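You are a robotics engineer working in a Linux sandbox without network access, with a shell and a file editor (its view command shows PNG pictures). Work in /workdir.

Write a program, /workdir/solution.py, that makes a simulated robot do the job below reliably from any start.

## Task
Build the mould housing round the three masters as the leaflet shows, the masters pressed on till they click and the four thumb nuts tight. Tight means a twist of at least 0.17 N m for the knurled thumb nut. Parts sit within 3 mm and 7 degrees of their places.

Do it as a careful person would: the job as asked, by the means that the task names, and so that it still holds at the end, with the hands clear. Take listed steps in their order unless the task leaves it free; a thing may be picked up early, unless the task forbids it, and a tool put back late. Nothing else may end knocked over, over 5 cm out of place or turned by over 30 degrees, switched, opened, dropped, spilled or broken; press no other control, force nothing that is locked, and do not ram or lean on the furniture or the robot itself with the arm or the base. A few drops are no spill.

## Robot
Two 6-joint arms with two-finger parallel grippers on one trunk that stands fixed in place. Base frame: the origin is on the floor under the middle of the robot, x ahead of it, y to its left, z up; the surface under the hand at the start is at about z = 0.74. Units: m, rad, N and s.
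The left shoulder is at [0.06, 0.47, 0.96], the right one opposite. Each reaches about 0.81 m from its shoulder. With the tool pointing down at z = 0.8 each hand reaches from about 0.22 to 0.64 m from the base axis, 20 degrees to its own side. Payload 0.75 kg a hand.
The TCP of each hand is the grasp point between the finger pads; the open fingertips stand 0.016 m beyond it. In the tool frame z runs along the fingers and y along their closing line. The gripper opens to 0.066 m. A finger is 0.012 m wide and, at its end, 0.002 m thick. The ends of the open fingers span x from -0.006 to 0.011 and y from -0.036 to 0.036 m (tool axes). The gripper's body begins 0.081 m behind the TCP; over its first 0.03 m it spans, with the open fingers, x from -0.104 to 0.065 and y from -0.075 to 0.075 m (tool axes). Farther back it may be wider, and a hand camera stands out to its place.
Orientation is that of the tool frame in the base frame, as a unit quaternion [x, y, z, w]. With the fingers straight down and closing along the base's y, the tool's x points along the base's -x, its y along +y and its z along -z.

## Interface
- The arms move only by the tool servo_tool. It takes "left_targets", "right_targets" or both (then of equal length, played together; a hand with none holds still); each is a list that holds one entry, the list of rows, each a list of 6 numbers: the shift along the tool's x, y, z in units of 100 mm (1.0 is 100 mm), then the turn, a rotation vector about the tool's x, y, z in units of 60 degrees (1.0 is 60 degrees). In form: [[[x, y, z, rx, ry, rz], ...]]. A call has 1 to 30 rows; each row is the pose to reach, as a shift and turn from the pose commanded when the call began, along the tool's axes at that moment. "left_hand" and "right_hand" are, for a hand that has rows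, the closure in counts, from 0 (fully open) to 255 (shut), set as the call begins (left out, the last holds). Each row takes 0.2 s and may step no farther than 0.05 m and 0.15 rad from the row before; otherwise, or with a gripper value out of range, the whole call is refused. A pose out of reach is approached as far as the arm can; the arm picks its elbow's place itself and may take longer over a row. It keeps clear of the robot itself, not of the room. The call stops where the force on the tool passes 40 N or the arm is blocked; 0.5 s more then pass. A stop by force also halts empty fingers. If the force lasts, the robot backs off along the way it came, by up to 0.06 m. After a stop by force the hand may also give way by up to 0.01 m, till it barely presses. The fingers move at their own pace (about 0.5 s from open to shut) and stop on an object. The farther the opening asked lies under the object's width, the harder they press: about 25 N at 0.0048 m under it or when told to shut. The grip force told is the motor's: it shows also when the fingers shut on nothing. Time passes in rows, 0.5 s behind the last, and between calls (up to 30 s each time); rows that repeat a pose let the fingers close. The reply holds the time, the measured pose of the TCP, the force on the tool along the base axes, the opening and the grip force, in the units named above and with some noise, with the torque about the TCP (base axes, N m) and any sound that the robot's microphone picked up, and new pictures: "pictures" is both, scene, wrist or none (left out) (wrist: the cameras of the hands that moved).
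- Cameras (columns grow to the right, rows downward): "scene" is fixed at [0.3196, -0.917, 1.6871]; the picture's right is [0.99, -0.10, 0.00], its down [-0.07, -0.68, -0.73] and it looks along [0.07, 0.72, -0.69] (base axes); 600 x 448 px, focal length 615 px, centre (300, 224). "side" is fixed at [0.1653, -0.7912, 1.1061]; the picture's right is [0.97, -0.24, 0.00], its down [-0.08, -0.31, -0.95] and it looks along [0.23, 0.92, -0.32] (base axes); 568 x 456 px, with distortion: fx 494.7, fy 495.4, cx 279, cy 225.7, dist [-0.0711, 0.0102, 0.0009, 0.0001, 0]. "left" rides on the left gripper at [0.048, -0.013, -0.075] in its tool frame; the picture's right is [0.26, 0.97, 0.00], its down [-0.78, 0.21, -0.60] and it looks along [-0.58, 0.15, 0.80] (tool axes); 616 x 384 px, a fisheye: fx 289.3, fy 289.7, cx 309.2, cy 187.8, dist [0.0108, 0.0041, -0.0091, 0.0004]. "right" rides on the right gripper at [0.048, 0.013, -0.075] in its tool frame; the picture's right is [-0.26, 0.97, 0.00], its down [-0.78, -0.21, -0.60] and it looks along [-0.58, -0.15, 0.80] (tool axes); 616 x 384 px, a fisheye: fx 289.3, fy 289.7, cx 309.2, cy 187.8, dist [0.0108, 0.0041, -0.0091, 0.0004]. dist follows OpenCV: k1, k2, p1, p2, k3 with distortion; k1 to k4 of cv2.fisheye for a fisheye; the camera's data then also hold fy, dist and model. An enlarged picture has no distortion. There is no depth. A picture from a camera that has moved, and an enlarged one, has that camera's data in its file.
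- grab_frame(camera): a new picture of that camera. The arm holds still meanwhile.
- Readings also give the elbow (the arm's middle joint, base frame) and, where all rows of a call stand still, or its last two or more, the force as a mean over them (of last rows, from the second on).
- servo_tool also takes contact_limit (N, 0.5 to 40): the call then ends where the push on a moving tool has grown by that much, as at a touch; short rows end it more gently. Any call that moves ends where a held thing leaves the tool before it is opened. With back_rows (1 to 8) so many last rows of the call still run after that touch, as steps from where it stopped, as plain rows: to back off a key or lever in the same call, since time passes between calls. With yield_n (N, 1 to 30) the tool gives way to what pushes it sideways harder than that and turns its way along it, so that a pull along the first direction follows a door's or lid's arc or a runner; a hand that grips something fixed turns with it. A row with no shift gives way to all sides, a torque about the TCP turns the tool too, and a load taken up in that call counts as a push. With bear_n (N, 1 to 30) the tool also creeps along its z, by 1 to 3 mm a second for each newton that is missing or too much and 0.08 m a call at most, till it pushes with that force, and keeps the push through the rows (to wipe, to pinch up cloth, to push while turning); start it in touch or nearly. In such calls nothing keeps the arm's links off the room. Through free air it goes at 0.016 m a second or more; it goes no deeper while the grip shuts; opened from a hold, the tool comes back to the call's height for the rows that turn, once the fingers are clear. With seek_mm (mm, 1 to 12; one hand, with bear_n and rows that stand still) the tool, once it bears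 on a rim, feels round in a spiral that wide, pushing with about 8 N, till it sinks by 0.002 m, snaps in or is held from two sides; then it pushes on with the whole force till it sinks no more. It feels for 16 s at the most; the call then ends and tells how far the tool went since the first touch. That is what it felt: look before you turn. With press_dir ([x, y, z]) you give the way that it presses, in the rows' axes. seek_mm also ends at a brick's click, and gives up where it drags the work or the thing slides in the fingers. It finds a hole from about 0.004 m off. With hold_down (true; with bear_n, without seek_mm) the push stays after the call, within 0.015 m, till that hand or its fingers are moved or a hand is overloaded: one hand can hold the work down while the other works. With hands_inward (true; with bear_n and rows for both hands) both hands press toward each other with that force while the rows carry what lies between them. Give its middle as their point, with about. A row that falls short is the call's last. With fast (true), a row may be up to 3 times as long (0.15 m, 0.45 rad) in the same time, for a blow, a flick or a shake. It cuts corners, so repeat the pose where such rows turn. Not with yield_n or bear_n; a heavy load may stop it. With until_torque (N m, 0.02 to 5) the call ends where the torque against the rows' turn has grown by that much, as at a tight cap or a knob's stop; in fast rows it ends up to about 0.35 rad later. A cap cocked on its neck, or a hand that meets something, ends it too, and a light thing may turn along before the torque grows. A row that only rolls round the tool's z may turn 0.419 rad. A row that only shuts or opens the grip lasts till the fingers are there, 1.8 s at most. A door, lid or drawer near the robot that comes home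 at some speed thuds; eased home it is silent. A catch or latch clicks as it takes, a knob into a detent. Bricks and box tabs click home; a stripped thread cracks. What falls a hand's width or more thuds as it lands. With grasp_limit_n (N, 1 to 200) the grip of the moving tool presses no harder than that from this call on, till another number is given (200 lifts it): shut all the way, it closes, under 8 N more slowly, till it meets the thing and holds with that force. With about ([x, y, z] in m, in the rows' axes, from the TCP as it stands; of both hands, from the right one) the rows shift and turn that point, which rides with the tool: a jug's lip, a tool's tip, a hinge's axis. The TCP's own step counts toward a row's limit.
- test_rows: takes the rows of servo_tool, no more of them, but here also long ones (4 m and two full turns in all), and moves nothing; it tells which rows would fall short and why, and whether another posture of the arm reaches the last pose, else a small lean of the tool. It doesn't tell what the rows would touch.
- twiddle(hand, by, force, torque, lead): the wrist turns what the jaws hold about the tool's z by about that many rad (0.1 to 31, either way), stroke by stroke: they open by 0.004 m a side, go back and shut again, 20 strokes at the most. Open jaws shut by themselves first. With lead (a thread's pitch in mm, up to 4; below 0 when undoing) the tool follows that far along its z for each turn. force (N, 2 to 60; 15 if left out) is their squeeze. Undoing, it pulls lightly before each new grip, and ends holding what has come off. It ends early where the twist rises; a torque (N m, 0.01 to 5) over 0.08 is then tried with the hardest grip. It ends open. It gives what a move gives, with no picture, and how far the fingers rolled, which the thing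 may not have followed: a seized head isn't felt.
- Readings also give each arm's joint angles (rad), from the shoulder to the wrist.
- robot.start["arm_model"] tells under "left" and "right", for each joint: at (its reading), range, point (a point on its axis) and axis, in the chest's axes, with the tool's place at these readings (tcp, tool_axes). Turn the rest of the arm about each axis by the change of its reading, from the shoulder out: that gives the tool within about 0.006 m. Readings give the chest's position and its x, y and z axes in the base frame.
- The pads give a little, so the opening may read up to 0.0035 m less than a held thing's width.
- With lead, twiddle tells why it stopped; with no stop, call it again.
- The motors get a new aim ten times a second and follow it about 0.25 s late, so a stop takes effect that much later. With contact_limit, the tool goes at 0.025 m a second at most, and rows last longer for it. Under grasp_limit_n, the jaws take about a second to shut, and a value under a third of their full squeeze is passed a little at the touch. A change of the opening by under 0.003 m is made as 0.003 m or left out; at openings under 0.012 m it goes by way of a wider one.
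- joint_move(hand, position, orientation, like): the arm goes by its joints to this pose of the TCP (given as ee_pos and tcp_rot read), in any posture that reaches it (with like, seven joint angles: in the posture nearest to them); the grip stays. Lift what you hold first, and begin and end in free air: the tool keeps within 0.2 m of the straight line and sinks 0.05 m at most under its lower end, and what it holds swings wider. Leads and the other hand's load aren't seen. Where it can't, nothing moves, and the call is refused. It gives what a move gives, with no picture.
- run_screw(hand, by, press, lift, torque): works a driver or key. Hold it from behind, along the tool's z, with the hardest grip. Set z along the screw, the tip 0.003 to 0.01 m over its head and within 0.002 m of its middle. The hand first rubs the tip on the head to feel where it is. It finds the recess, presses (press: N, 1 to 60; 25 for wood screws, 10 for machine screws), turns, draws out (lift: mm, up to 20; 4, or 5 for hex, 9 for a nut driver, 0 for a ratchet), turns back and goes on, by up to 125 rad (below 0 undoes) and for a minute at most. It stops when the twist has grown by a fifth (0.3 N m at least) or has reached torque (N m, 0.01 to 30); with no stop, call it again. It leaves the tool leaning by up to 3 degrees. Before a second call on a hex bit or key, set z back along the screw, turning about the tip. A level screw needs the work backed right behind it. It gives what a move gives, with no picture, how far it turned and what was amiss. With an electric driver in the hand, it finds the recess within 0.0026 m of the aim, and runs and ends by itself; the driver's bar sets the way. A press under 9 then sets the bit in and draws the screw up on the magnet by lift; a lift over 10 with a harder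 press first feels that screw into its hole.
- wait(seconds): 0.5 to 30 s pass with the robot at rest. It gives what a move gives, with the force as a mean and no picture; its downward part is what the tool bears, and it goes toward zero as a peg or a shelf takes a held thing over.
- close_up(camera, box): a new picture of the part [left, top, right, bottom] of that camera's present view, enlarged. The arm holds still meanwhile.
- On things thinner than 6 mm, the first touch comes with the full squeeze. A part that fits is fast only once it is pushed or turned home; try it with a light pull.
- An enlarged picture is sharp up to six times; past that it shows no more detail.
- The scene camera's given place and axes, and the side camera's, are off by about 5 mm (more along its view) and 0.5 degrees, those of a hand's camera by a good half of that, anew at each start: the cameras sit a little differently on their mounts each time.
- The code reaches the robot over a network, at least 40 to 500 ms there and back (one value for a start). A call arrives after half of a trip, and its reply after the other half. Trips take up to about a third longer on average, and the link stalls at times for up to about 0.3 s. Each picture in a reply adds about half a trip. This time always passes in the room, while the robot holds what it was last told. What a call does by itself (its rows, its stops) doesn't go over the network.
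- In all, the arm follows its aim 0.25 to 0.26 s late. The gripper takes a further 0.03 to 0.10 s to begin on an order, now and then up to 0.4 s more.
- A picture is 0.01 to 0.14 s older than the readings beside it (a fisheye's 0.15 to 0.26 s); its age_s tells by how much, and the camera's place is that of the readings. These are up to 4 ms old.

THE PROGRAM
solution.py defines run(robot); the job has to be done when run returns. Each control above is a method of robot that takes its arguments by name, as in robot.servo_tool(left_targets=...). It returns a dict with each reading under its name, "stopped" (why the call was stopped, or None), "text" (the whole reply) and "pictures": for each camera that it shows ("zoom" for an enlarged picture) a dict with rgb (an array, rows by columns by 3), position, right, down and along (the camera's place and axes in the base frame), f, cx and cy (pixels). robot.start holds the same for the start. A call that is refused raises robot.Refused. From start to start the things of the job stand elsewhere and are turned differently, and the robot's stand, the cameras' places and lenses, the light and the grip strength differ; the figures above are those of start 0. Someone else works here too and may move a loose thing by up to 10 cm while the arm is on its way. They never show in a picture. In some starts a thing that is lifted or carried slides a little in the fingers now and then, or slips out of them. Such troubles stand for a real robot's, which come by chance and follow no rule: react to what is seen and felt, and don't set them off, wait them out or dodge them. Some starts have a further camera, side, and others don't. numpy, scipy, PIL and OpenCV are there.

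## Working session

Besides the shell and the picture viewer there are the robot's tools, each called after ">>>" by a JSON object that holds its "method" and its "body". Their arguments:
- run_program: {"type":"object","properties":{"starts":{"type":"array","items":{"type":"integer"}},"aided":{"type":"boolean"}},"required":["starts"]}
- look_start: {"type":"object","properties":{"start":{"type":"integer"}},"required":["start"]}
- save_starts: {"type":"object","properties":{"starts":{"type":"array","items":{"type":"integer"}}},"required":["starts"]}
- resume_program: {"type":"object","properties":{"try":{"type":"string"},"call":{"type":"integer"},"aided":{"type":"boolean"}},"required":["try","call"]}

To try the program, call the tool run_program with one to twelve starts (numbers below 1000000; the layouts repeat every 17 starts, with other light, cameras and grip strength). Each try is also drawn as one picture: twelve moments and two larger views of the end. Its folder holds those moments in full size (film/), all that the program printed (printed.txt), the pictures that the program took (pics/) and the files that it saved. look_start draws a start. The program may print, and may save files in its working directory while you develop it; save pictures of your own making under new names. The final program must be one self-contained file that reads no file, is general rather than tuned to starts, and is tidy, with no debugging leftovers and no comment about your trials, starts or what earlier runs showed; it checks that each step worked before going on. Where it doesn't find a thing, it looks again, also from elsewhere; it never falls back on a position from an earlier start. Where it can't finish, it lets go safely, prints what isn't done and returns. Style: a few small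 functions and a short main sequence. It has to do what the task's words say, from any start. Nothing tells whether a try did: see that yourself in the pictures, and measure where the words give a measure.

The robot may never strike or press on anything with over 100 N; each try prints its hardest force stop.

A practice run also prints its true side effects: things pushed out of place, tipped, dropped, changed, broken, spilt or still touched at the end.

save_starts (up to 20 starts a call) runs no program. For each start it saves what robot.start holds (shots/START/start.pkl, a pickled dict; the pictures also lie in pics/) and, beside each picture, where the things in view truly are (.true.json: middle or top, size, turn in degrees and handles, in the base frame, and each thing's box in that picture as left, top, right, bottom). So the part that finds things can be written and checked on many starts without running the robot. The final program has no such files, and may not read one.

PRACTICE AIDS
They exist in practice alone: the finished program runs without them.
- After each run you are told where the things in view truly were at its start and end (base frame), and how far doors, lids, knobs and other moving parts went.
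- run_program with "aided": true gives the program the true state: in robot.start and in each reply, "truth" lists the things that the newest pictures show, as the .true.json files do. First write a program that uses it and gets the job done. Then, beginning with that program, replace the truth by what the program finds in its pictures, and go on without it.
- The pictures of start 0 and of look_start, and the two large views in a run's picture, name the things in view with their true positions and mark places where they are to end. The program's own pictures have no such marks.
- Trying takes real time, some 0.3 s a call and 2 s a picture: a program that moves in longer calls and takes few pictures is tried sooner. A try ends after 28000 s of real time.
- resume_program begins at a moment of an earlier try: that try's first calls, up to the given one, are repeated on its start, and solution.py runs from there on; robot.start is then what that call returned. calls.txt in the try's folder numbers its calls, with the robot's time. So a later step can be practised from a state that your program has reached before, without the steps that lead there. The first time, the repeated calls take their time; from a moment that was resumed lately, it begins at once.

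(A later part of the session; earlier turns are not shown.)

```bash
cd /workdir; cat src/c_vision.py src/d_arm.py
```

```text
# ---------------------------------------------------------------- pictures

class View:
    """A picture and its camera; T takes the camera's axes (right, down, along) to the base frame."""

    def __init__(self, picture):
        self.rgb = picture["rgb"]
        axes = np.c_[picture["right"], picture["down"], picture["along"]]
        self.T = pose(picture["position"], Rotation.from_matrix(axes).as_matrix())
        self.focal = np.array([picture["f"], picture.get("fy", picture["f"])])
        self.centre = np.array([picture["cx"], picture["cy"]]) - 0.5
        self.fisheye = picture.get("model") == "fisheye"
        self.dist = picture.get("dist", np.zeros(4))
        self.size = np.array(self.rgb.shape[1::-1])
        self.screens = []

    def bend(self, a):
        k = self.dist
        if self.fisheye:
            return a * (1 + a ** 2 * (k[0] + a ** 2 * (k[1] + a ** 2 * (k[2] + a ** 2 * k[3]))))
        return a * (1 + a ** 2 * (k[0] + a ** 2 * k[1]))

    def project(self, points):
        """Pixels of points given in the camera's axes."""
        off = np.maximum(np.hypot(points[..., 0], points[..., 1]), 1e-9)
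        if self.fisheye:
            a = np.minimum(np.arctan2(off, points[..., 2]), 1.4)
        else:
            a = np.minimum(off / np.maximum(points[..., 2], 1e-6), 1.7)
        return points[..., :2] * (self.bend(a) / off)[..., None] * self.focal + self.centre

    def pixels(self, points):
        return self.project(apply(inv(self.T), points))

    def rays(self, pixels):
        """Directions in the base frame in which these pixels look."""
        flat = (np.asarray(pixels, float) - self.centre) / self.focal
        bent = np.maximum(np.linalg.norm(flat, axis=-1, keepdims=True), 1e-9)
        a = bent
        for _ in range(5):
            a = a + bent - self.bend(a)
        a = a if self.fisheye else np.arctan(a)
        return np.concatenate([flat / bent * np.sin(a), np.cos(a)], -1) @ self.T[:3, :3].T

    def ground(self, pixels, height):
        """Where the pixels' rays meet a level plane."""
        rays = self.rays(pixels)
        return self.T[:3, 3] + rays * (height - self.T[2, 3]) / np.minimum(rays[..., 2:], -1e-3)

    def inside(self, pixels, margin=3):
        return ((pixels > margin) & (pixels < self.size - 1 - margin)).all(-1)

    def sample(self, pixels, image=None):
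        image = self.rgb if image is None else image
        grid = np.asarray(pixels, np.float32).reshape(len(pixels), -1, 2)
        colours = cv2.remap(image, grid, None, cv2.INTER_LINEAR, borderMode=cv2.BORDER_REPLICATE)
        return colours.reshape(pixels.shape[:-1] + image.shape[2:]).astype(np.float32)

    def flatten(self, low, high, height, grain):
        """The picture as a map of a level plane (rows along x), and where that map is not hidden."""
        x, y = (np.arange(a, b, grain) for a, b in zip(low, high))
        points = np.stack(np.broadcast_arrays(x[:, None], y, height), -1)
        coarse = points[2::4, 2::4]
        seen = self.clear(coarse.reshape(-1, 3), grow=2 * MM).reshape(coarse.shape[:2]).astype(np.uint8)
        seen = cv2.resize(cv2.erode(seen, None), points.shape[1::-1], interpolation=cv2.INTER_NEAREST)
        return self.sample(self.pixels(points)), seen > 0

    def clear(self, points, screens=(), grow=1.0 * MM):
        """Which points of the base frame are in the picture and not behind one of the screens."""
        seen = self.inside(self.pixels(points))
        for shape, T in list(screens) + self.screens:
            back = inv(T)
            seen[seen] = ~shape.hides(apply(back, self.T[:3, 3]), apply(back, points[seen]), grow)
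        return seen


def tone_level(colours, tone):
    """How much of a tone the colours have, on about the scale of the grey levels."""
    r, g, b = np.moveaxis(colours, -1, 0)
    light = 40 + (r + g + b) / 3
    if tone == "white":
        return np.minimum(np.minimum(r, g), b)
    if tone == "black":
        return -1.5 * np.maximum(np.maximum(r, g), b)
    excess = {"red": r - np.maximum(g, b), "orange": r - b, "purple": (r + b) / 2 - g,
              "brass": (r + g) / 2 - b, "blue": b - r}[tone]
    return 120 * excess / light


def visible_edges(view, shape, T, screens=(), limit=500):
    """The shape's edge points that show in the view, their pixels and their outward normals there."""
    edges, eye = shape.edges, apply(inv(T), view.T[:3, 3])
    sight = unit(eye - edges["at"])
    a, b = (sight * edges["face"]).sum(1), (sight * edges["other"]).sum(1)
    outline = (a > 0) != (b > 0)
    shows = np.choose(edges["kind"], [outline, (a > 0) | (b > 0), a > 0.1])
    shows &= np.abs((sight * edges["along"]).sum(1)) < 0.97
    edges, outline = edges[shows], outline[shows]
    shows = view.clear(apply(T, edges["at"]), screens)
    shows[shows] = ~shape.hides(eye, edges["at"][shows], -0.15 * MM)
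    keep = np.flatnonzero(shows)[::int(shows.sum() // limit) + 1]
    edges = edges[keep]
    edges["tone"][~outline[keep] & (edges["kind"] == CREASE) & (edges["tone"] != 1)] = 0
    local = inv(view.T) @ T
    at = view.project(apply(local, edges["at"]))
    normal = unit(view.project(apply(local, edges["at"] + 0.1 * MM * edges["along"])) - at) @ [[0, -1], [1, 0]]
    outward = np.where((edges["kind"] == MARK)[:, None] | (edges["tone"] == 1)[:, None],
                       edges["other"], edges["face"] + edges["other"])
    outward = view.project(apply(local, edges["at"] + 0.1 * MM * outward)) - at
    return edges, at, normal * np.where((outward * normal).sum(1) < 0, -1, 1)[:, None]


def edge_strength(view, edges, at, normal, reach):
    """Contrast across each edge point, for every pixel from -reach to reach along its normal."""
    steps = np.arange(-reach - 1, reach + 2)
    line = at[:, None] + steps[:, None] * normal[:, None]
    side = normal[:, None, ::-1] * [1, -1]
    colours = sum(view.sample(line + k * side) for k in (-1.5, 0, 1.5)) / 3
    strength = np.linalg.norm(colours[:, 2:] - colours[:, :-2], axis=2) / np.sqrt(3)
    for tone in set(edges["tone"]) - {0}:
        mine = edges["tone"] == tone
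        level = tone_level(colours[mine], TONES[tone])
        strength[mine] = np.maximum(level[:, :-2] - level[:, 2:], 0)
    return strength * view.inside(line[:, 1:-1], 1)


def edge_peaks(strength, count=4):
    """Offsets and weights of the strongest steps in each row."""
    left, mid, right = strength[:, :-2], strength[:, 1:-1], strength[:, 2:]
    height = np.where((mid > left) & (mid >= right) & (mid > 4), mid, 0)
    offset = np.arange(mid.shape[1]) - mid.shape[1] // 2 + 0.5 * (right - left) / np.maximum(2 * mid - left - right, 1e-3)
    best = np.argsort(-height, 1)[:, :count]
    height = np.take_along_axis(height, best, 1)
    return np.take_along_axis(offset, best, 1), height ** 2 / (height ** 2 + 15 ** 2)


def edge_rates(view, T, points, normal):
    """How far the edge points move along their normals for each small motion of the pose."""
    local = inv(view.T) @ T
    at = view.project(apply(local, points))
    moves = [np.broadcast_to(axis, points.shape) for axis in np.eye(3)] + [np.cross(axis, points) for axis in np.eye(3)]
    moved = view.project(apply(local, points + 1e-5 * np.array(moves)))
    return ((moved - at) * normal).sum(2).T / 1e-5


class Fit:
    """A pose found in pictures: support is the share of the edge points that were seen where expected."""

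    def __init__(self, T, support=0.0, count=0, information=None):
        self.T, self.support, self.count, self.information = T, support, count, information


def fit_pose(views, shape, T, spread, screens=(), reaches=(14, 7, 4)):
    """Refine a shape's pose on its edges; spread is the doubt (6 x 6 covariance) in its own axes."""
    prior, expected = np.linalg.inv(spread), T
    for reach in reaches:
        rates, offsets, weights = [], [], []
        for view in views:
            edges, at, normal = visible_edges(view, shape, T, screens)
            if len(edges):
                offset, weight = edge_peaks(edge_strength(view, edges, at, normal, reach))
                rates.append(edge_rates(view, T, edges["at"], normal))
                offsets.append(offset)
                weights.append(weight)
        if sum(map(len, rates)) < 12:
            return Fit(expected, information=prior)
        rates, offsets, weights = map(np.concatenate, (rates, offsets, weights))
        drift, step = to_vector(inv(expected) @ T), np.zeros(6)
        for width in np.geomspace(reach / 2.5, max(reach / 8, 0.6), 7):
            miss = offsets - (rates @ step)[:, None]
            share = weights * np.exp(-0.5 * (miss / width) ** 2)
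            share /= share.sum(1, keepdims=True) + 0.1
            trust = share.sum(1) / (2.5 * width) ** 2
            information = rates.T @ (rates * trust[:, None])
            pull = rates.T @ (share * offsets).sum(1) / (2.5 * width) ** 2
            step = np.linalg.solve(information + prior, pull - prior @ drift)
        T = T @ from_vector(step)
    support = (weights * np.exp(-0.5 * (offsets - (rates @ step)[:, None]) ** 2)).max(1).mean()
    return Fit(T, support, len(rates), information)


def nudged(view, shape, guesses, reach, screens=()):
    """The guess whose edges match best when it is slid across the picture by up to reach pixels."""
    stride = max(reach // 18, 2)
    blurred = cv2.GaussianBlur(view.rgb.astype(np.float32), (0, 0), 0.7 * stride)
    slides = np.mgrid[-reach:reach + 1:stride, -reach:reach + 1:stride].reshape(2, -1).T
    slopes, best = {}, (-1, guesses[0], slides[0] * 0)
    for T in guesses:
        edges, at, normal = visible_edges(view, shape, T, screens, 150)
        score = np.zeros(len(slides))
        for tone in set(edges["tone"]):
            if tone not in slopes:
                level = tone_level(blurred, TONES[tone]) if tone else blurred.mean(2)
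                slopes[tone] = np.dstack(np.gradient(level)[::-1]) * stride
            mine = edges["tone"] == tone
            pixels = at[mine] + slides[:, None]
            fall = -(view.sample(pixels, slopes[tone]) * normal[mine]).sum(2)
            score += (np.clip(fall if tone else 0.6 * abs(fall), 0, 20 if tone else 10) * view.inside(pixels)).sum(1)
        score /= len(edges) + 20
        if score.max() > best[0]:
            best = score.max(), T, slides[score.argmax()]
    _, T, slide = best
    middle = view.pixels(T[:3, 3])
    rays = view.rays(np.array([middle, middle + slide]))
    return pose((rays[1] - rays[0]) * np.linalg.norm(T[:3, 3] - view.T[:3, 3])) @ T


# ---------------------------------------------------------------- arms

UPPER_ARM, ELBOW_OFFSET, FOREARM, HAND = 0.3, 0.05955, 0.3, 0.19975
JOINT_LOW = np.array([-2.9, -1.7, 0.33, -2.7, 0.2, -2.95])
JOINT_HIGH = np.array([2.9, 1.2, 3.0, 2.7, 2.12, 2.95])
FRICTION = np.array([[4, 2, 9, 3, 3, 4], [0, 22, 0, 0, 0, 0]]) * 1e-3
WEIGHT = np.array([[0, 2, -6, 0, -2, 0], [0, -52, 0, 0, 0, 0]]) * 1e-3
OPENING = 66 * MM


def forward(shoulder, q):
    """Tool pose at these six joint angles."""
    q = np.moveaxis(q, -1, 0)
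    elbow = pose(shoulder) @ rot_z(q[0]) @ rot_y(q[1]) @ shift(ELBOW_OFFSET, 0, UPPER_ARM)
    wrist = elbow @ rot_y(q[2]) @ rot_z(q[3]) @ shift(z=FOREARM)
    return wrist @ rot_y(q[4]) @ rot_z(q[5]) @ shift(z=HAND)


def backward(shoulder, T):
    """Joint angles for a tool pose, with the elbow up."""
    x, y, z = np.moveaxis(T[..., :3, 3] - HAND * T[..., :3, 2] - shoulder, -1, 0)
    upper, slant = np.hypot(ELBOW_OFFSET, UPPER_ARM), np.arctan2(ELBOW_OFFSET, UPPER_ARM)
    bend = np.arccos(np.clip((x * x + y * y + z * z - upper ** 2 - FOREARM ** 2) / (2 * upper * FOREARM), -1, 1))
    waist = np.arctan2(y, x)
    lift = np.arctan2(np.hypot(x, y), z) - np.arctan2(FOREARM * np.sin(bend), upper + FOREARM * np.cos(bend)) - slant
    R = inv(rot_z(waist) @ rot_y(lift + bend + slant)) @ T
    return np.stack([waist, lift, bend + slant, np.arctan2(R[..., 1, 2], R[..., 0, 2]),
                     np.arccos(np.clip(R[..., 2, 2], -1, 1)), np.arctan2(R[..., 2, 1], -R[..., 2, 0])], -1)


def corrected(shoulder, T, errors):
    """Where the tool truly is at a reading, given the errors of the joints' zeros and of the shoulder's place."""
    return forward(shoulder + errors[6:], backward(shoulder, T) + errors[:6])


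def hand_down(p, roll=0.0, lean=0.0, heading=0.0):
    """The tool pointing down, its camera toward the robot; then rolled, and leaned toward a heading."""
    return pose(p) @ rot_z(heading) @ rot_y(-lean) @ rot_z(roll - heading) @ rot_y(np.pi)


class Arm:
    """One arm. All poses are true ones: the readings and commands are corrected by the joints' offsets."""

    def __init__(self, robot, name):
        self.robot, self.name, self.reply = robot, name, robot.start
        self.side = 1 if name == "left" else -1
        self.shoulder = np.array([0.06, 0.47 * self.side, 0.96])
        self.errors, self.droop, self.held, self.hold, self.heard = np.zeros(9), np.zeros(6), None, None, ""
        self.aim = self.reading()
        self.lens = View(robot.start["pictures"][name])
        self.eye = inv(self.aim) @ self.lens.T

    def reading(self):
        turned = Rotation.from_quat(self.reply[self.name + "_tcp_rot"]).as_matrix()
        return pose(self.reply[self.name + "_ee_pos"], turned)

    def corrected(self, T):
        return corrected(self.shoulder, T, self.errors)

    @property
    def tool(self):
        return self.corrected(self.reading())

    @property
    def target(self):
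        return self.corrected(self.aim)

    @property
    def width(self):
        return self.reply[self.name + "_width"]

    @property
    def load(self):
        return self.reply[self.name + "_force"][2]

    @property
    def fingers(self):
        return finger_shape(round(self.width / 2 / MM))

    def joints(self, T):
        return backward(self.shoulder + self.errors[6:], T) - self.errors[:6]

    def slack(self, T):
        """How far the joints stay from their limits at these poses; below zero is out of reach."""
        q = self.joints(T)
        return np.minimum(q - JOINT_LOW, JOINT_HIGH - q).min(-1)

    def play(self, poses, opening=None, **options):
        """Command a run of poses, one for each row; tells whether it ran to its end."""
        if opening is not None:
            options[self.name + "_hand"] = int(round(255 * np.clip(1 - opening / OPENING, 0, 1)))
        stops = np.r_[[self.aim], forward(self.shoulder, self.joints(np.reshape(poses, (-1, 4, 4))))]
        steps, angles = gap(stops[:-1], stops[1:])
        counts = np.maximum(steps / 0.048, angles / 0.145).astype(int) + 1
        aims = np.concatenate([between(a, b, np.arange(1, n + 1) / n) for a, b, n in zip(stops, stops[1:], counts)])
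        for part in np.array_split(aims, (len(aims) + 29) // 30):
            rows = to_vector(inv(self.aim) @ part) / np.repeat([0.1, np.pi / 3], 3)
            self.take(self.robot.servo_tool(**{self.name + "_targets": [rows.tolist()]}, **options))
            if self.reply["stopped"]:
                self.aim = self.reading()
                return False
            self.aim = part[-1]
        return True

    def take(self, reply):
        self.reply = reply
        self.heard += " ".join(line for line in reply["text"].splitlines() if line.startswith("heard"))

    def drive(self, joints, opening=None, **options):
        return self.play(forward(self.shoulder + self.errors[6:], joints + self.errors[:6]), opening, **options)

    def follow(self, poses, opening=None, rest=1):
        """Go through poses, commanding each joint ahead by as much as friction and weight hold it back."""
        q = self.joints(np.r_[[self.tool], poses])
        reach = np.hypot(*(poses[:, :3, 3] - HAND * poses[:, :3, 2] - self.shoulder)[:, :2].T)[:, None]
        friction, weight = (base + reach * rate for base, rate in (FRICTION, WEIGHT))
        sense = np.tanh(np.diff(q, axis=0) / 0.004)
        ahead = q[1:] + friction * sense + weight + self.droop
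        done = self.drive(np.r_[ahead, ahead[[-1] * rest]], opening)
        if done and len(poses) > 4:
            self.droop += np.clip(q[-1] - self.joints(self.tool), -0.01, 0.01) * (0, 0.3, 0.3, 0, 0.2, 0)
        return done

    def rates(self, point):
        """How a point on the tool moves, and how the tool turns, for each joint."""
        tool = self.tool
        moved = forward(self.shoulder + self.errors[6:], self.joints(tool) + self.errors[:6] + 1e-6 * np.eye(6))
        return np.c_[apply(moved, point) - apply(tool, point), to_vector(moved @ inv(tool))[:, 3:]].T / 1e-6

    def grip(self, opening):
        return self.play(self.target, opening)

    def zero(self):
        """Make the commanded pose a known one."""
        turned = Rotation.from_matrix(self.aim[:3, :3]).as_quat()
        self.take(self.robot.joint_move(hand=self.name, position=self.aim[:3, 3].tolist(), orientation=turned.tolist(),
                                        like=list(self.reply[self.name + "_joint angles"])))

    def way(self, start, end, step=0.04, angle=0.13):
        """Poses along the even motion of all joints from one pose to another."""
        shoulder = self.shoulder + self.errors[6:]
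        q = backward(shoulder, np.array([start, end]))
        count = 1
        while True:
            poses = forward(shoulder, np.linspace(q[0], q[1], count + 1))
            steps, angles = gap(poses[:-1], poses[1:])
            excess = max(steps.max() / step, angles.max() / angle)
            if excess <= 1:
                return poses[1:]
            count = int(np.ceil(count * excess))

    def view(self, picture):
        """A picture from this hand's camera, with the camera's true place and the fingers in front of it."""
        view = View(picture)
        view.read, view.T, view.screens = self.reading(), self.tool @ self.eye, [(self.fingers, self.tool)]
        return view

    def look(self, points=None, margin=12):
        """A picture, enlarged round the points if some are given."""
        if points is None:
            return self.view(self.robot.grab_frame(camera=self.name)["pictures"][self.name])
        pixels = np.clip(self.lens.project(apply(inv(self.tool @ self.eye), points)), 0, self.lens.size)
        distance = np.linalg.norm(np.mean(points, 0) - (self.tool @ self.eye)[:3, 3])
        half = np.clip(max(np.ptp(pixels, axis=0).max() / 2 + margin, 13 / distance), 55, 170)
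        middle = np.clip((pixels.min(0) + pixels.max(0)) / 2, half, self.lens.size - half)
        box = [int(edge) for edge in np.r_[middle - half, middle + half]]
        return self.view(self.robot.close_up(camera=self.name, box=box)["pictures"]["zoom"])
```

```bash
cd /workdir; cat src/e_calib.py src/f_scene.py src/g_bench.py
```

```text
# ---------------------------------------------------------------- calibration on the base plate

PLATE_HEIGHT = 0.763
BENCH_LOW, BENCH_HIGH = np.array([0.2, -0.45]), np.array([0.8, 0.6])


def spot_plate(view, grain=3 * MM):
    """A first guess at the plate: a white oblong with a red stripe, on green."""
    colours, seen = view.flatten(BENCH_LOW, BENCH_HIGH, PLATE_HEIGHT, grain)
    r, g, b = np.moveaxis(colours, -1, 0)
    green = g - (r + b) / 2 > 0.08 * (g + 40)
    red = tone_level(colours, "red") > 40
    white = (colours.min(2) > 0.6 * np.percentile(g[seen], 90)) & ~green
    maps = [np.float32(seen * (mask - 0.4)) for mask in (white, green, red)]
    offsets = np.mgrid[-45:46, -45:46].transpose(1, 2, 0) * grain / MM
    best = (-np.inf, None)
    for yaw in np.arange(0, 360, 6) * DEG:
        x, y = np.moveaxis(offsets @ rot_z(yaw)[:2, :2], -1, 0)
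        outside = np.maximum(abs(x) - 67.5, abs(y) - 97.5)
        patches = [(outside < -3) & (outside > -22), (outside > 3) & (outside < 22), (abs(x + 62) < 5) & (abs(y) < 55)]
        score = sum(weight * cv2.filter2D(image, -1, np.float32(patch / patch.sum()))
                    for weight, image, patch in zip((1, 1, 0.7), maps, patches))
        if score.max() > best[0]:
            at = BENCH_LOW + np.array(np.unravel_index(score.argmax(), score.shape)) * grain
            best = score.max(), shift(*at, PLATE_HEIGHT) @ rot_z(yaw)
    return best[1]


def sight_plate(view, guess):
    """Fit the plate in a picture from a camera whose place is still some degrees off."""
    sight = guess[:3, 3] - view.T[:3, 3]
    guesses = [pose(sight * farther) @ about(guess[:3, 3], turn(unit(sight) * roll * DEG)) @ guess
               for farther in (0, -0.05, 0.05) for roll in range(-8, 9, 2)]
    start = nudged(view, PLATE, guesses, int(0.14 * view.focal[0]))
    return fit_pose([view], PLATE, start, doubt(20, 8), reaches=(24, 14, 7, 4))


def fit_fingers(arm, views):
    """Find the camera's true place on the hand from how the fingers look."""
    for view in views:
        view.T, view.screens = arm.eye, []
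    starts = [shift(z=z * MM) for z in (0, -4, 4, -8, 8)]
    fits = [fit_pose(views, arm.fingers, nudged(views[0], arm.fingers, [T], 40), doubt(4, 0.002), reaches=(14, 7, 4, 4))
            for T in starts]
    best = max(fits, key=lambda fit: fit.support)
    if best.support < 0.4:
        raise Trouble("the fingers are not seen")
    return inv(best.T) @ arm.eye


class Calibration:
    """The errors of both arms and the plate's pose, from sightings of the plate."""

    SPREAD = np.r_[np.full(6, 0.03), np.full(3, 1.5 * MM), 0.15 * MM, 0.15 * MM, 0.4 * MM, np.full(3, 0.004)]

    def __init__(self, arms, plate):
        self.arms, self.eyes = arms, [arm.eye for arm in arms]
        self.sightings = [[] for _ in arms]
        self.x = np.r_[plate[:3, 3], np.arctan2(plate[1, 0], plate[0, 0]), np.zeros(15 * len(arms))]

    @property
    def plate(self):
        return pose(self.x[:3]) @ rot_z(self.x[3])

    @staticmethod
    def eye(first, errors):
        return about(FINGERTIP, from_vector(errors[9:])) @ first

    def add(self, arm, view, fit):
        seen = inv(view.T) @ fit.T
        spread = np.linalg.inv(fit.information + np.linalg.inv(doubt(20, 8))) + doubt(0.25, 0.07)
        self.sightings[self.arms.index(arm)].append((view.read, seen, np.linalg.cholesky(np.linalg.inv(spread)).T))

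    def misses(self, x):
        plate, own = pose(x[:3]) @ rot_z(x[3]), x[4:].reshape(-1, 15)
        parts = [(own / self.SPREAD).ravel(), [(x[2] - PLATE_HEIGHT) / 0.005]]
        for arm, eye, errors, sightings in zip(self.arms, self.eyes, own, self.sightings):
            if sightings:
                read, seen, weight = map(np.array, zip(*sightings))
                camera = corrected(arm.shoulder, read, errors[:9]) @ self.eye(eye, errors)
                parts.append((weight @ to_vector(inv(plate) @ camera @ seen)[..., None]).ravel())
        return np.concatenate(parts)

    def solve(self, rounds=4):
        for softness in np.geomspace(30, 2.5, rounds):
            miss = self.misses(self.x)
            rates = np.array([self.misses(self.x + 1e-6 * step) - miss for step in np.eye(len(self.x))]).T / 1e-6
            weight = 1 / np.hypot(1, miss / softness)
            self.x = self.x - np.linalg.solve(rates.T @ (rates * weight[:, None]), rates.T @ (miss * weight))
        for arm, eye, errors in zip(self.arms, self.eyes, self.x[4:].reshape(-1, 15)):
            arm.errors, arm.eye = errors[:9], self.eye(eye, errors)


# ---------------------------------------------------------------- the scene and what may hit what

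BOARD, TABLE_EDGE, LEAFLET_EDGE = (-180, 110, 330), -213, 158
RACKS = [(SHORT_WALL, -85), (SHORT_WALL, -30), (LONG_WALL, 25), (LONG_WALL, 80)]
RACK_Y, FRAME_REST = -225, (40, 230)
TALLEST = 70 * MM


def fittings_shape():
    """The wooden blocks that hold the walls and the rails under the frame, in the plate's axes."""
    blocks = [prism(oblong(4.7, 5.8), -BOARD_DEPTH, 0, (x + 7.2 * a, RACK_Y + 0.72 * b * kind.half[1] / MM))
              for kind, x in RACKS for a in (1, -1) for b in (1, -1)]
    rails = [prism(oblong(60, 6), -BOARD_DEPTH, 0, np.add(FRAME_REST, (0, y))) for y in (40, -40)]
    return Shape([], blocks + rails)


FITTINGS = fittings_shape()


class Thing:
    def __init__(self, kind, T):
        self.kind, self.T, self.slot = kind, T, None

    @property
    def corners(self):
        return apply(self.T, self.kind.shape.corners)


def ground_height(x, y):
    """Height of the board or the table at places given in the plate's axes."""
    on_board = (x > BOARD[0] * MM) & (x < BOARD[1] * MM) & (abs(y) < BOARD[2] * MM)
    return -np.where(on_board, BOARD_DEPTH, TABLE_DEPTH) * MM


class Relief:
    """A height map of everything in the way, widened by each of a few margins."""

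    LOW, SIZE, MARGINS = np.array([-0.45, -0.6]), (850, 1200), (1, 3, 7)

    def __init__(self, plate, things, blind=False):
        self.back = inv(plate)
        x, y = np.ix_(*(low + np.arange(n) * MM for low, n in zip(self.LOW, self.SIZE)))
        self.heights = np.float32(ground_height(x, y))
        for shape, T in [(PLATE, plate), (FITTINGS, plate)] + [(thing.kind.shape, thing.T) for thing in things]:
            self.stamp(apply(self.back @ T, shape.skin(0.7 * MM)))
        if blind:
            self.heights[:] = TALLEST + 20 * MM
        self.heights = np.maximum(self.heights, np.float32(2.5 * (x - LEAFLET_EDGE * MM) - TABLE_DEPTH * MM))
        discs = [cv2.getStructuringElement(cv2.MORPH_ELLIPSE, (2 * m + 1,) * 2) for m in self.MARGINS]
        self.maps = [cv2.dilate(self.heights, disc) for disc in discs]

    def cells(self, points):
        cells = ((points[..., :2] - self.LOW) / MM + 0.5).astype(np.int32)
        return np.clip(cells[..., 0], 0, self.SIZE[0] - 1), np.clip(cells[..., 1], 0, self.SIZE[1] - 1)

    def stamp(self, points):
        np.maximum.at(self.heights, self.cells(points), np.float32(points[:, 2]))

    def room(self, poses, points):
        """For each pose, with how many of the margins the points that ride on it stay clear."""
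        levels, points = [np.zeros(0, int)], np.float32(points)
        for k in range(0, len(poses), 200):
            moved = apply(np.float32(self.back @ poses[k:k + 200]), points)
            which, low = np.nonzero((moved[..., 2] < TALLEST + 21 * MM) | (moved[..., 0] > LEAFLET_EDGE * MM))
            cells, height = self.cells(moved[which, low]), moved[which, low, 2]
            levels.append(sum(np.bincount(which, height <= heights[cells], len(moved)) == 0 for heights in self.maps))
        return np.concatenate(levels)


@functools.cache
def hand_points(half_opening):
    """Points on the hand, those of the palm set out a little."""
    palm = [solid.skin(step * MM) for solid, step in zip(PALM.solids, (10, 8, 10, 30))]
    palm = [points + 3 * MM * unit(points - solid.middle) for points, solid in zip(palm, PALM.solids)]
    fingers = [solid.skin(step * MM) for solid, step in zip(finger_shape(half_opening).solids, (4, 8, 12) * 2)]
    return np.concatenate(fingers + palm)


# ---------------------------------------------------------------- moving about

class Bench:
    """The two arms and what is known of the things before them."""

    def __init__(self, robot):
        self.robot, self.arms = robot, [Arm(robot, name) for name in ("left", "right")]
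        self.things, self.blind, self.calibration = [], True, None

    @property
    def plate(self):
        return self.calibration.plate if self.calibration else shift(0.47, 0, PLATE_HEIGHT)

    def other(self, arm):
        return self.arms[arm is self.arms[0]]

    def relief(self, *without):
        held = [arm.held for arm in self.arms]
        return Relief(self.plate, [t for t in self.things if t not in without and t not in held], self.blind)


def load_points(arm):
    points = hand_points(round(arm.width / 2 / MM))
    if arm.held is None:
        return points
    return np.r_[points, apply(arm.hold, arm.held.kind.shape.skin(4 * MM))]


def rest_pose(arm):
    return hand_down((0.22, 0.44 * arm.side, 1.0))


def raised(arm, T, height):
    """A pose this much higher, drawn in toward the shoulder as far as the arm's reach demands."""
    inward = unit((arm.shoulder - T[:3, 3]) * (1, 1, 0))
    poses = pose(height * UP + np.outer(np.arange(0, 0.1, 0.005), inward)) @ T
    return poses[np.argmax(arm.slack(poses) > 0.02)]


def route(bench, arm, goal):
    """A clear way to a pose: straight by the joints, or over the top."""
    relief, points, start = bench.relief(), load_points(arm), arm.tool
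    best = (0, None)
    for rise, drop in sorted(itertools.product((0, 0.03, 0.06, 0.1, 0.16), repeat=2), key=sum):
        stops = [start] + [raised(arm, T, h) for T, h in ((start, rise), (goal, drop)) if h] + [goal]
        fine = np.concatenate([arm.way(a, b, 8 * MM, 0.05) for a, b in zip(stops, stops[1:])])
        room = relief.room(fine, points)
        inner = relief.room(shift(z=-10 * MM) @ fine, points)[4:-4]
        level = room.min() and room.min() + min(inner, default=3)
        if level > best[0]:
            best = level, stops
        if level >= min(room[0], room[-1]) + 3:
            break
    if not best[0]:
        raise Trouble("no clear way for the " + arm.name + " arm")
    return np.concatenate([arm.way(a, b) for a, b in zip(best[1], best[1][1:])])


def travel(bench, arm, goal, opening=None):
    if not arm.follow(route(bench, arm, goal), opening, 2):
        raise Trouble("the " + arm.name + " arm was stopped on its way")


def park(bench, arm):
    if gap(arm.tool, rest_pose(arm))[0] > 0.03:
        travel(bench, arm, rest_pose(arm))


def viewpoints(bench, arm, point, distances, leans=(0, 20, 40)):
    """Poses within reach and clear of everything in which the camera sees a point just past the fingertips."""
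    heading = np.arctan2(*(point - arm.shoulder)[1::-1])
    poses = np.array([hand_down((0, 0, 0), heading + roll * DEG, lean * DEG, heading + side * DEG)
                      for roll in range(-150, 151, 30) for lean in leans for side in (-50, 0, 50)[lean == 0:3 - (lean == 0)]])
    sight = unit(FINGERTIP - arm.eye[:3, 3])
    poses = np.concatenate([pose(point - apply(poses, arm.eye[:3, 3] + distance * sight)) @ poses for distance in distances])
    poses = poses[arm.slack(poses) > 0.08]
    return poses[bench.relief().room(shift(z=-10 * MM) @ poses, load_points(arm)) == 3]


def find_plate(bench, arm):
    """Look down from one place after another till the plate is seen, stripe and all."""
    for x, y, roll in [(0.3, 0.15, 0), (0.4, 0.2, -0.4), (0.28, 0.05, 0.3), (0.36, 0.33, -0.8), (0.42, 0.1, -1.2)]:
        T = hand_down((x, y * arm.side, 1.06), roll * arm.side, 0.15, -0.7 * arm.side)
        if arm.slack(T) < 0:
            continue
        travel(bench, arm, T)
        view = arm.look()
        guess = spot_plate(view)
        fits = [sight_plate(view, guess @ rot_z(half_turn)) for half_turn in (0, np.pi)]
        stripes = [apply(fit.T, np.linspace((-62.5, -50, 0), (-62.5, 50, 0), 21) * MM) for fit in fits]
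        reds = [(view.clear(s) & (tone_level(view.sample(view.pixels(s)), "red") > 30)).sum() for s in stripes]
        if max(reds) > 7 and fits[np.argmax(reds)].support > 0.55:
            return fits[np.argmax(reds)].T
    raise Trouble("the base plate is not found")


def calibrate(bench, arm, count=8):
    """Sight the plate from postures that differ as much as possible, and solve for the arm's errors."""
    poses = viewpoints(bench, arm, bench.plate[:3, 3], (0.21, 0.26), (0, 15, 30, 45))
    joints = arm.joints(poses) * (3, 3, 3, 2, 2, 1)
    chosen = [np.argmin(abs(joints[:, 5]))]
    while len(chosen) < count:
        chosen.append(np.linalg.norm(joints[:, None] - joints[chosen], axis=2).min(1).argmax())
    views = []
    for T in poses[sorted(chosen, key=lambda k: joints[k, 5])]:
        travel(bench, arm, T)
        views.append(arm.look(apply(arm.tool, arm.fingers.corners[arm.fingers.corners[:, 2] > 0]), 35))
    fits = [sight_plate(view, bench.plate) for view in views]
    good = [(view, fit) for view, fit in zip(views, fits) if fit.support > 0.55]
    if len(good) < count / 2 + 1:
        raise Trouble("the plate is seen too seldom to calibrate the " + arm.name + " arm")
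    for view, fit in good:
        bench.calibration.add(arm, view, fit)
    bench.calibration.eyes[bench.arms.index(arm)] = fit_fingers(arm, views[::3])
    bench.calibration.solve()
```

```bash
cd /workdir; cat src/h_plan.py src/j_hands.py
```

```text
# ---------------------------------------------------------------- choosing grasps and regrasps

REGRASP, SPARE = 4.0, 6 * MM


class Slot:
    """Where a part has to go, in the plate's axes; it begins to engage at entry above that."""

    def __init__(self, kind, x, y, z, entry, yaw=0):
        self.kind, self.T, self.entry = kind, shift(x * MM, y * MM, z * MM) @ rot_z(yaw * DEG), entry * MM
        self.thing = None


def strain(arm, relief, poses, widths, rise=30 * MM):
    """How awkward tool poses are for an arm; infinite where it cannot reach them or would touch something."""
    costs = np.full(poses.shape[:-2], np.inf)
    halves = np.broadcast_to(np.round((widths / 2 + SPARE) / MM).astype(int), costs.shape)
    for half in np.unique(halves):
        fit = (halves == half) & (abs(poses[..., 2, 1]) < 0.2) & (poses[..., 2, 2] < -0.5)
        if fit.any():
            slack = np.minimum(arm.slack(poses[fit]), arm.slack(shift(z=rise) @ poses[fit]))
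            fit[fit] = slack > 0.03
            room = relief.room(poses[fit], hand_points(int(half)))
            steep = np.maximum(poses[fit][:, 2, 2] + 0.7, 0)
            stretch = 0.25 / (arm.joints(poses[fit])[:, 2] - 0.2) ** 2
            costs[fit] = 0.05 / slack[slack > 0.03] + stretch + np.array([np.inf, 3, 0.7, 0])[room] + 8 * steep
    return costs


def free_spots(bench, relief, count=9):
    """Level places, well apart and far from everything, where a part may be put down."""
    x, y = np.mgrid[-165:100:10, -305:306:10].reshape(2, -1) * MM
    grid = np.ix_(*(low + np.arange(n) * MM for low, n in zip(relief.LOW, relief.SIZE)))
    free = cv2.distanceTransform(np.uint8(relief.heights < ground_height(*grid) + 2 * MM), cv2.DIST_L2, 3)
    places = np.c_[x, y, ground_height(x, y)]
    clearance = free[relief.cells(places)] * MM
    merit = np.where(clearance > 35 * MM, np.minimum(clearance, 0.06) - 0.08 * abs(y) - 0.2 * abs(x + 0.145), -np.inf)
    spots = []
    while len(spots) < count and merit.max() > -np.inf:
        spots.append(places[merit.argmax()])
        merit[np.linalg.norm(places - spots[-1], axis=1) < 55 * MM] = -np.inf
    return bench.plate @ pose(spots)


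def stances(kind):
    """Ways to let a part go on the ground: its pose, the rest that it comes to, and how far it topples into that."""
    options = []
    for number, (tilt, spin) in enumerate(kind.stances):
        for topple in (0, kind.topple / 2, kind.topple) if tilt == 0 else (0,):
            for twist in {spin, kind.stances[-1][1]} if tilt == 0 else (spin,):
                for side in (1, -1) if tilt + topple else (1,):
                    T = kind.grounded(rot_y(side * (tilt + topple) * DEG) @ rot_z(twist * DEG))
                    for yaw in range(0, 360, 15):
                        rest = (yaw + 90 - 90 * side) % (360 // kind.flips) if tilt else (yaw + twist) % (360 // kind.spins)
                        options.append((rot_z(yaw * DEG) @ T, 24 * number + rest // 15, topple))
    return map(np.array, zip(*options))


@functools.cache
def hands_apart(kind):
    """For each grasp of one hand and each of the other (on each like of the part), whether both fit on it at once."""
    second = (kind.likes[:, None] @ kind.grasps).reshape(-1, 4, 4)
    points = np.r_[PALM.skin(20 * MM), finger_shape(8).skin(9 * MM)]
    solids = PALM.solids + finger_shape(8).solids
    apart = np.zeros((len(kind.grasps), len(second)), bool)
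    for k, first in enumerate(kind.grasps):
        wide = np.flatnonzero(second[:, :3, 2] @ first[:3, 2] < 0.2)
        moved = apply(inv(first) @ second[wide], points)
        apart[k, wide] = np.all([solid.distance(moved).min(1) > 12 * MM for solid in solids], 0)
    return apart.reshape(len(kind.grasps), len(kind.likes), -1)


class Plan:
    """The cheapest way to get a part into its slot, by way of the board or the other hand where need be."""

    def __init__(self, bench, thing, slot):
        self.bench, self.thing, self.slot, self.kind = bench, thing, slot, thing.kind
        self.relief = bench.relief(thing)
        self.seats = bench.plate @ slot.T @ self.kind.likes
        self.onward = np.array([self.seating(arm, self.kind.grasps, self.kind.widths).min(0) for arm in bench.arms])
        self.direct, self.stops = self.onward.copy(), None

    def seating(self, arm, grasps, widths):
        lean = np.arccos(np.clip(-grasps[:, 2, 2], -1, 1))
        off_centre = np.hypot(*apply(grasps, PINCH)[:, :2].T)
        costs = strain(arm, self.relief, self.seats[:, None] @ grasps, widths - 3 * MM, self.slot.entry + 12 * MM)
        return costs + 4 * lean ** 2 + 20 * off_centre

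    def add_stops(self):
        """Work out what it costs to go on from each place and rest on the board."""
        kind, spots = self.kind, free_spots(self.bench, self.relief)
        poses, rests, topples = stances(kind)
        self.stops = (spots[:, None] @ poses).reshape(-1, 4, 4)
        rests = (48 * np.arange(len(spots))[:, None] + rests).ravel()
        topples = np.tile(topples, len(spots))
        costs = np.array([strain(arm, self.relief, self.stops[:, None] @ kind.grasps, kind.widths) for arm in self.bench.arms])
        for _ in range(3):
            worth = np.full(rests.max() + 1, np.inf)
            np.minimum.at(worth, rests[topples == 0], (costs + self.onward[:, None]).min((0, 2))[topples == 0])
            self.worth = worth[rests] + REGRASP + topples / 20
            self.onward = np.minimum(self.direct, (costs + self.worth[:, None]).min(1))

    def meetings(self, giver, grasps):
        """For a wall in these grasps: the cheapest pose in the air to pass it on, and the other hand's grasp."""
        kind, taker = self.kind, self.bench.other(giver)
        air = pose((0.34, 0, 0.93)) @ (rot_x(np.arange(24) * 15 * DEG) @ rot_z(np.array([0, np.pi]))[:, None]).reshape(-1, 4, 4)
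        second = (kind.likes[:, None] @ kind.grasps).reshape(-1, 4, 4)
        costs = []
        for arm, held in ((giver, grasps), (taker, second)):
            poses = air[:, None] @ held
            slack = np.minimum(arm.slack(poses), arm.slack(poses @ shift(z=-50 * MM)))
            costs.append(np.where((slack > 0.1) & (poses[..., 2, 2] < 0.05), 0.2 / np.maximum(slack, 0.1), np.inf))
        nearest = np.add(*gap(grasps[:, None], kind.grasps) * np.array([30, 1])[:, None, None]).argmin(1)
        onward = np.tile(self.direct[self.bench.arms.index(taker)], len(kind.likes))
        taking = np.where(hands_apart(kind).reshape(len(kind.grasps), -1)[nearest], onward, np.inf)
        total = (costs[0].T[:, :, None] + costs[1] + taking[:, None]).reshape(len(grasps), -1)
        where, which = np.unravel_index(total.argmin(1), costs[1].shape)
        return total.min(1) + REGRASP, air[where], which

    def first_grasp(self):
        """Cost, arm, like of the part and number of the grasp with which to pick it up."""
        kind = self.kind
        poses = (self.thing.T @ kind.likes)[:, None] @ kind.grasps
        costs = np.array([strain(arm, self.relief, poses, kind.widths) for arm in self.bench.arms])
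        costs += 2 * (1 + poses[..., 2, 2])
        if (costs + self.onward[:, None]).min() > REGRASP + 2:
            if kind.topple:
                self.add_stops()
            elif kind.tone == "blue":
                self.onward = np.minimum(self.direct, [self.meetings(arm, kind.grasps)[0] for arm in self.bench.arms])
        total = costs + self.onward[:, None]
        side, like, number = np.unravel_index(total.argmin(), total.shape)
        return total.min(), self.bench.arms[side], like, number

    def next_move(self, arm):
        """What to do with the part as it truly sits in the hand: the kind of move and its goal."""
        grasp, width = inv(arm.hold)[None], np.array([arm.width + 1.5 * MM])
        costs = self.seating(arm, grasp, width)[:, 0]
        options = [(costs.min(), "seat", self.seats[costs.argmin()])]
        if costs.min() > REGRASP and self.kind.topple:
            if self.stops is None:
                self.add_stops()
            costs = strain(arm, self.relief, self.stops @ grasp, width) + self.worth
            options.append((costs.min(), "rest", self.stops[costs.argmin()]))
        elif costs.min() > REGRASP and self.kind.tone == "blue":
            costs, air, which = self.meetings(arm, grasp)
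            options.append((costs[0], "pass", (air[0], *divmod(which[0], len(self.kind.grasps)))))
        cost, move, goal = min(options, key=lambda option: option[0])
        if cost == np.inf:
            raise Trouble("no way to go on with the " + self.kind.name)
        return move, goal


def leaflet():
    """All slots in the order of the leaflet's steps."""
    top = 48 - POCKET_DEPTH
    return ([Slot(kind, 0, y, kind.half[2] / MM + 0.5, PEG_TOP - 0.5) for kind, y in ((EGG, 40), (CRYSTAL, 0), (CONE, -40))]
            + [Slot(POST, x, y, top - 24, STUD_TOP + POCKET_DEPTH) for x, y in STUDS[::-1]]
            + [Slot(LONG_WALL, x, 0, 22, top) for x in (45, -45)]
            + [Slot(SHORT_WALL, 0, y, 22, top, 90) for y in (75, -75)]
            + [Slot(FRAME, 0, 0, top + 3, STUD_TOP - top)]
            + [Slot(NUT, x, y, STUD_TOP + 5, 1.5) for x, y in STUDS[::-1]])


# ---------------------------------------------------------------- fine motions

class Approach:
    """Toward a goal along a line in short steps, steered by the readings so that given points keep to that line."""

    EASE = np.array([1.3, 2, 3, 10, 10, 12]) * 1e-3

    def __init__(self, arm, goal, points=(FINGERTIP,), axis=UP):
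        self.arm, self.goal, self.points, self.axis = arm, goal, np.array(points), axis
        self.focus = self.points.mean(0)
        self.across = np.eye(3) - np.outer(axis, axis)

    @property
    def height(self):
        return (apply(self.arm.tool, self.focus) - apply(self.goal, self.focus)) @ self.axis

    @property
    def stray(self):
        return np.linalg.norm((apply(self.arm.tool, self.points) - apply(self.goal, self.points)) @ self.across, axis=1).max()

    def step(self, rise, gain=0.6):
        """Move along the line; sideways it is mostly the wrist that steers, as it has the least friction."""
        arm, along = self.arm, np.eye(3) - self.across
        rates = arm.rates(self.focus)
        miss = np.r_[(apply(self.goal, self.focus) - apply(arm.tool, self.focus)) @ self.across,
                     to_vector(self.goal @ inv(arm.tool))[3:]]
        care = (np.kron(np.diag([1, 0]), self.across / (0.3 * MM) ** 2 + along / (2 * MM) ** 2)
                + np.kron(np.diag([0, 1]), self.across / (0.45 * DEG) ** 2 + along / (0.15 * DEG) ** 2))
        steer = np.linalg.solve(rates.T @ care @ rates + np.diag(self.EASE ** -2), rates.T @ care @ miss)
        advance = np.linalg.solve(rates, np.r_[rise * self.axis, 0, 0, 0])
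        if not arm.drive(arm.joints(arm.target) + gain * steer + advance):
            raise Trouble("the " + arm.name + " arm was stopped")

    def swoop(self, level, opening=None):
        """Go to a level without steering."""
        end = pose(level * self.axis) @ self.goal
        count = int(max(gap(self.arm.tool, end) / np.array([10 * MM, 0.1]))) + 2
        if not self.arm.follow(between(self.arm.tool, end, np.arange(1, count + 1) / count), opening):
            raise Trouble("the " + self.arm.name + " arm was stopped")

    def sink(self, level, step=3 * MM):
        """Go on to a level; tells whether nothing was in the way."""
        mark, idle, free = self.height, 0, max(self.arm.load, 1.5)
        while self.height > level + 0.7 * MM:
            drop = np.clip(self.height - level, 1.2 * MM, step)
            self.step(-drop, 0.6 if self.arm.load < free + 2 else 0.2)
            idle += drop
            if self.height < mark - 0.8 * MM:
                mark, idle, free = self.height, 0, min(max(self.arm.load, 1.5), free + 0.5)
            if self.arm.load > free + 8 or idle > 5 * MM and self.arm.load > free + 3.5 or idle > 16 * MM:
                self.step(idle + 2 * MM, 0)
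                return False
        return True

    def line_up(self, tolerance, tries=7):
        for _ in range(tries):
            if self.stray < tolerance:
                break
            self.step(0, 0.7)

    def climb(self, level):
        for _ in range(20):
            if self.height > level:
                break
            self.step((8 if self.arm.load > -2 else 4.5) * MM)


# ---------------------------------------------------------------- picking and placing

def screens(bench, thing):
    """What may hide a thing: the plate's studs, and other things close to it."""
    near = [t for t in bench.things if t is not thing and np.linalg.norm(t.T[:3, 3] - thing.T[:3, 3]) < 0.13]
    hands = [(arm.fingers, arm.tool) for arm in bench.arms if arm.held is thing]
    return [(t.kind.shape, t.T) for t in near] + [(FITTINGS, bench.plate)] + hands


def sight(bench, arm, thing, spread):
    """Refine a thing's pose in a new picture; tells how well it matched."""
    view = arm.look(thing.corners, 25)
    fit = fit_pose([view], thing.kind.shape, thing.T, spread, screens(bench, thing), (24, 14, 7, 4))
    debug_fit(bench, arm, view, thing, fit)
    thing.T = fit.T
    return fit.support


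def inspect(bench, arm):
    """Measure how the part sits in the fingers."""
    thing = arm.held
    if arm.width < 0.4 * thing.kind.widths.min():
        raise Trouble("the " + thing.kind.name + " is not in the hand")
    thing.T = arm.tool @ arm.hold
    sight(bench, arm, thing, seen_from(arm.hold, doubt((1.5, 0.4, 1.5), (1, 4, 1))))
    arm.hold = inv(arm.tool) @ thing.T


def close_on(arm, thing, like, number):
    """Shut the fingers on a thing, which comes to lie square and midway between them."""
    kind = thing.kind
    arm.grip(0)
    arm.grip(0)
    if abs(arm.width + 1.5 * MM - kind.widths[number]) > 3.5 * MM:
        raise Trouble("the fingers missed the " + kind.name)
    hold = inv(arm.tool) @ thing.T @ kind.likes[like]
    pinch = hold @ kind.grasps[number] @ pose(PINCH)
    squared = about(pinch[:3, 3], swing(pinch[:3, 1], (0, 1, 0)))
    arm.held, arm.hold = thing, shift(y=-pinch[1, 3]) @ squared @ hold


def pick(bench, arm, thing, like, number):
    kind = thing.kind
    grasp = kind.likes[like] @ kind.grasps[number]
    park(bench, bench.other(arm))
    top = thing.corners[:, 2].max() - apply(thing.T @ grasp, FINGERTIP)[2]
    travel(bench, arm, raised(arm, thing.T @ grasp, top + 18 * MM), kind.widths[number] + 2 * SPARE)
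    sight(bench, arm, thing, seen_from(thing.T, doubt((3, 3, 0.7), (1.5, 1.5, 0.01 if kind.round else 4))))
    approach = Approach(arm, thing.T @ grasp)
    approach.swoop(top + 4 * MM)
    approach.sink(6 * MM, 6 * MM)
    approach.sink(0)
    if approach.height > 3 * MM:
        approach.swoop(top + 18 * MM)
        raise Trouble("the fingers cannot get round the " + kind.name)
    approach.line_up(1.2 * MM, 3)
    close_on(arm, thing, like, number)
    approach.climb(14 * MM if kind.tone == "blue" else 4 * MM)
    approach.swoop(35 * MM)
    inspect(bench, arm)


def let_go(bench, arm, spare=SPARE):
    """Open the fingers and draw them up clear of the part."""
    thing, approach = arm.held, Approach(arm, arm.tool)
    thing.T, arm.held = arm.tool @ arm.hold, None
    arm.grip(arm.width + 1.5 * MM + 2 * spare)
    top = thing.corners[:, 2].max() - apply(arm.tool, FINGERTIP)[2]
    approach.climb(min(top, 12 * MM))
    approach.swoop(top + 20 * MM)


def bring(bench, arm, T, entry):
    """Carry the part to just above a pose, see how it sits, and give the approach that takes it there."""
    travel(bench, arm, shift(z=entry + 20 * MM) @ T @ inv(arm.hold))
    inspect(bench, arm)
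    corners = arm.held.kind.shape.corners
    heights = apply(T, corners)[:, 2]
    return Approach(arm, T @ inv(arm.hold), apply(arm.hold, corners[heights < heights.min() + 2 * MM]))


def put_down(bench, arm, T):
    thing, approach = arm.held, bring(bench, arm, T, 0)
    approach.swoop(7 * MM)
    approach.sink(-4 * MM)
    let_go(bench, arm)
    thing.T = settled(bench, thing.kind, thing.T)
    sight(bench, arm, thing, seen_from(thing.T, doubt((3, 3, 0.7), (1.5, 1.5, 0.01 if thing.kind.round else 4))))


def settled(bench, kind, T):
    """The rest on the ground that is nearest to a pose."""
    poses = (T @ kind.likes)[:, None]
    rests = np.array(kind.rests)
    like, rest = np.unravel_index((poses[..., 2, :3] * rests[:, 2, :3]).sum(-1).argmax(), (len(poses), len(rests)))
    T = poses[like, 0]
    corners = apply(T, kind.shape.corners)
    foot = corners[corners[:, 2].argmin()]
    T = about(foot, swing(T[:3, :3] @ rests[rest, 2, :3], UP)) @ T
    T[2, 3] = bench.plate[2, 3] + ground_height(*apply(inv(bench.plate), T[:3, 3])[:2]) + rests[rest, 2, 3]
    return T


def hand_over(bench, giver, T, like, number):
    """Pass a wall to the other hand in the air."""
    taker, thing = bench.other(giver), giver.held
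    grasp = thing.kind.likes[like] @ thing.kind.grasps[number]
    travel(bench, giver, T @ inv(giver.hold))
    inspect(bench, giver)
    travel(bench, taker, thing.T @ grasp @ shift(z=-45 * MM), 24 * MM)
    sight(bench, taker, thing, doubt(1.5, 1))
    goal = thing.T @ grasp
    approach = Approach(taker, goal, axis=-goal[:3, 2])
    approach.swoop(8 * MM)
    approach.line_up(2 * MM, 3)
    approach.swoop(0)
    approach.line_up(1 * MM, 4)
    close_on(taker, thing, like, number)
    giver.held = None
    giver.grip(24 * MM)
    Approach(giver, giver.tool, axis=-giver.tool[:3, 2]).swoop(50 * MM)
    park(bench, giver)
    inspect(bench, taker)
    return taker


def insert(bench, arm, slot, seat):
    """Lower the part into its slot, lifting it and aiming anew each time it catches."""
    for attempt in range(8):
        aside = rot_z(2.4 * attempt)[:3, 0] * 0.45 * MM * np.sqrt(max(attempt - 1, 0))
        approach = bring(bench, arm, pose(aside) @ seat, slot.entry)
        approach.swoop(slot.entry + 10 * MM)
        approach.sink(slot.entry + 2.5 * MM, 2 * MM)
        approach.line_up(0.5 * MM)
        debug_step(approach, "gate")
        if approach.sink(slot.entry - 4 * MM, 1.5 * MM):
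            approach.sink(min(6 * MM, slot.entry), 7 * MM)
            approach.sink(-5 * MM, 2.5 * MM)
        debug_step(approach, "end")
        if approach.height < 2.2 * MM:
            return
        approach.climb(slot.entry + 3 * MM)
    raise Trouble("the " + slot.kind.name + " does not go in")
```

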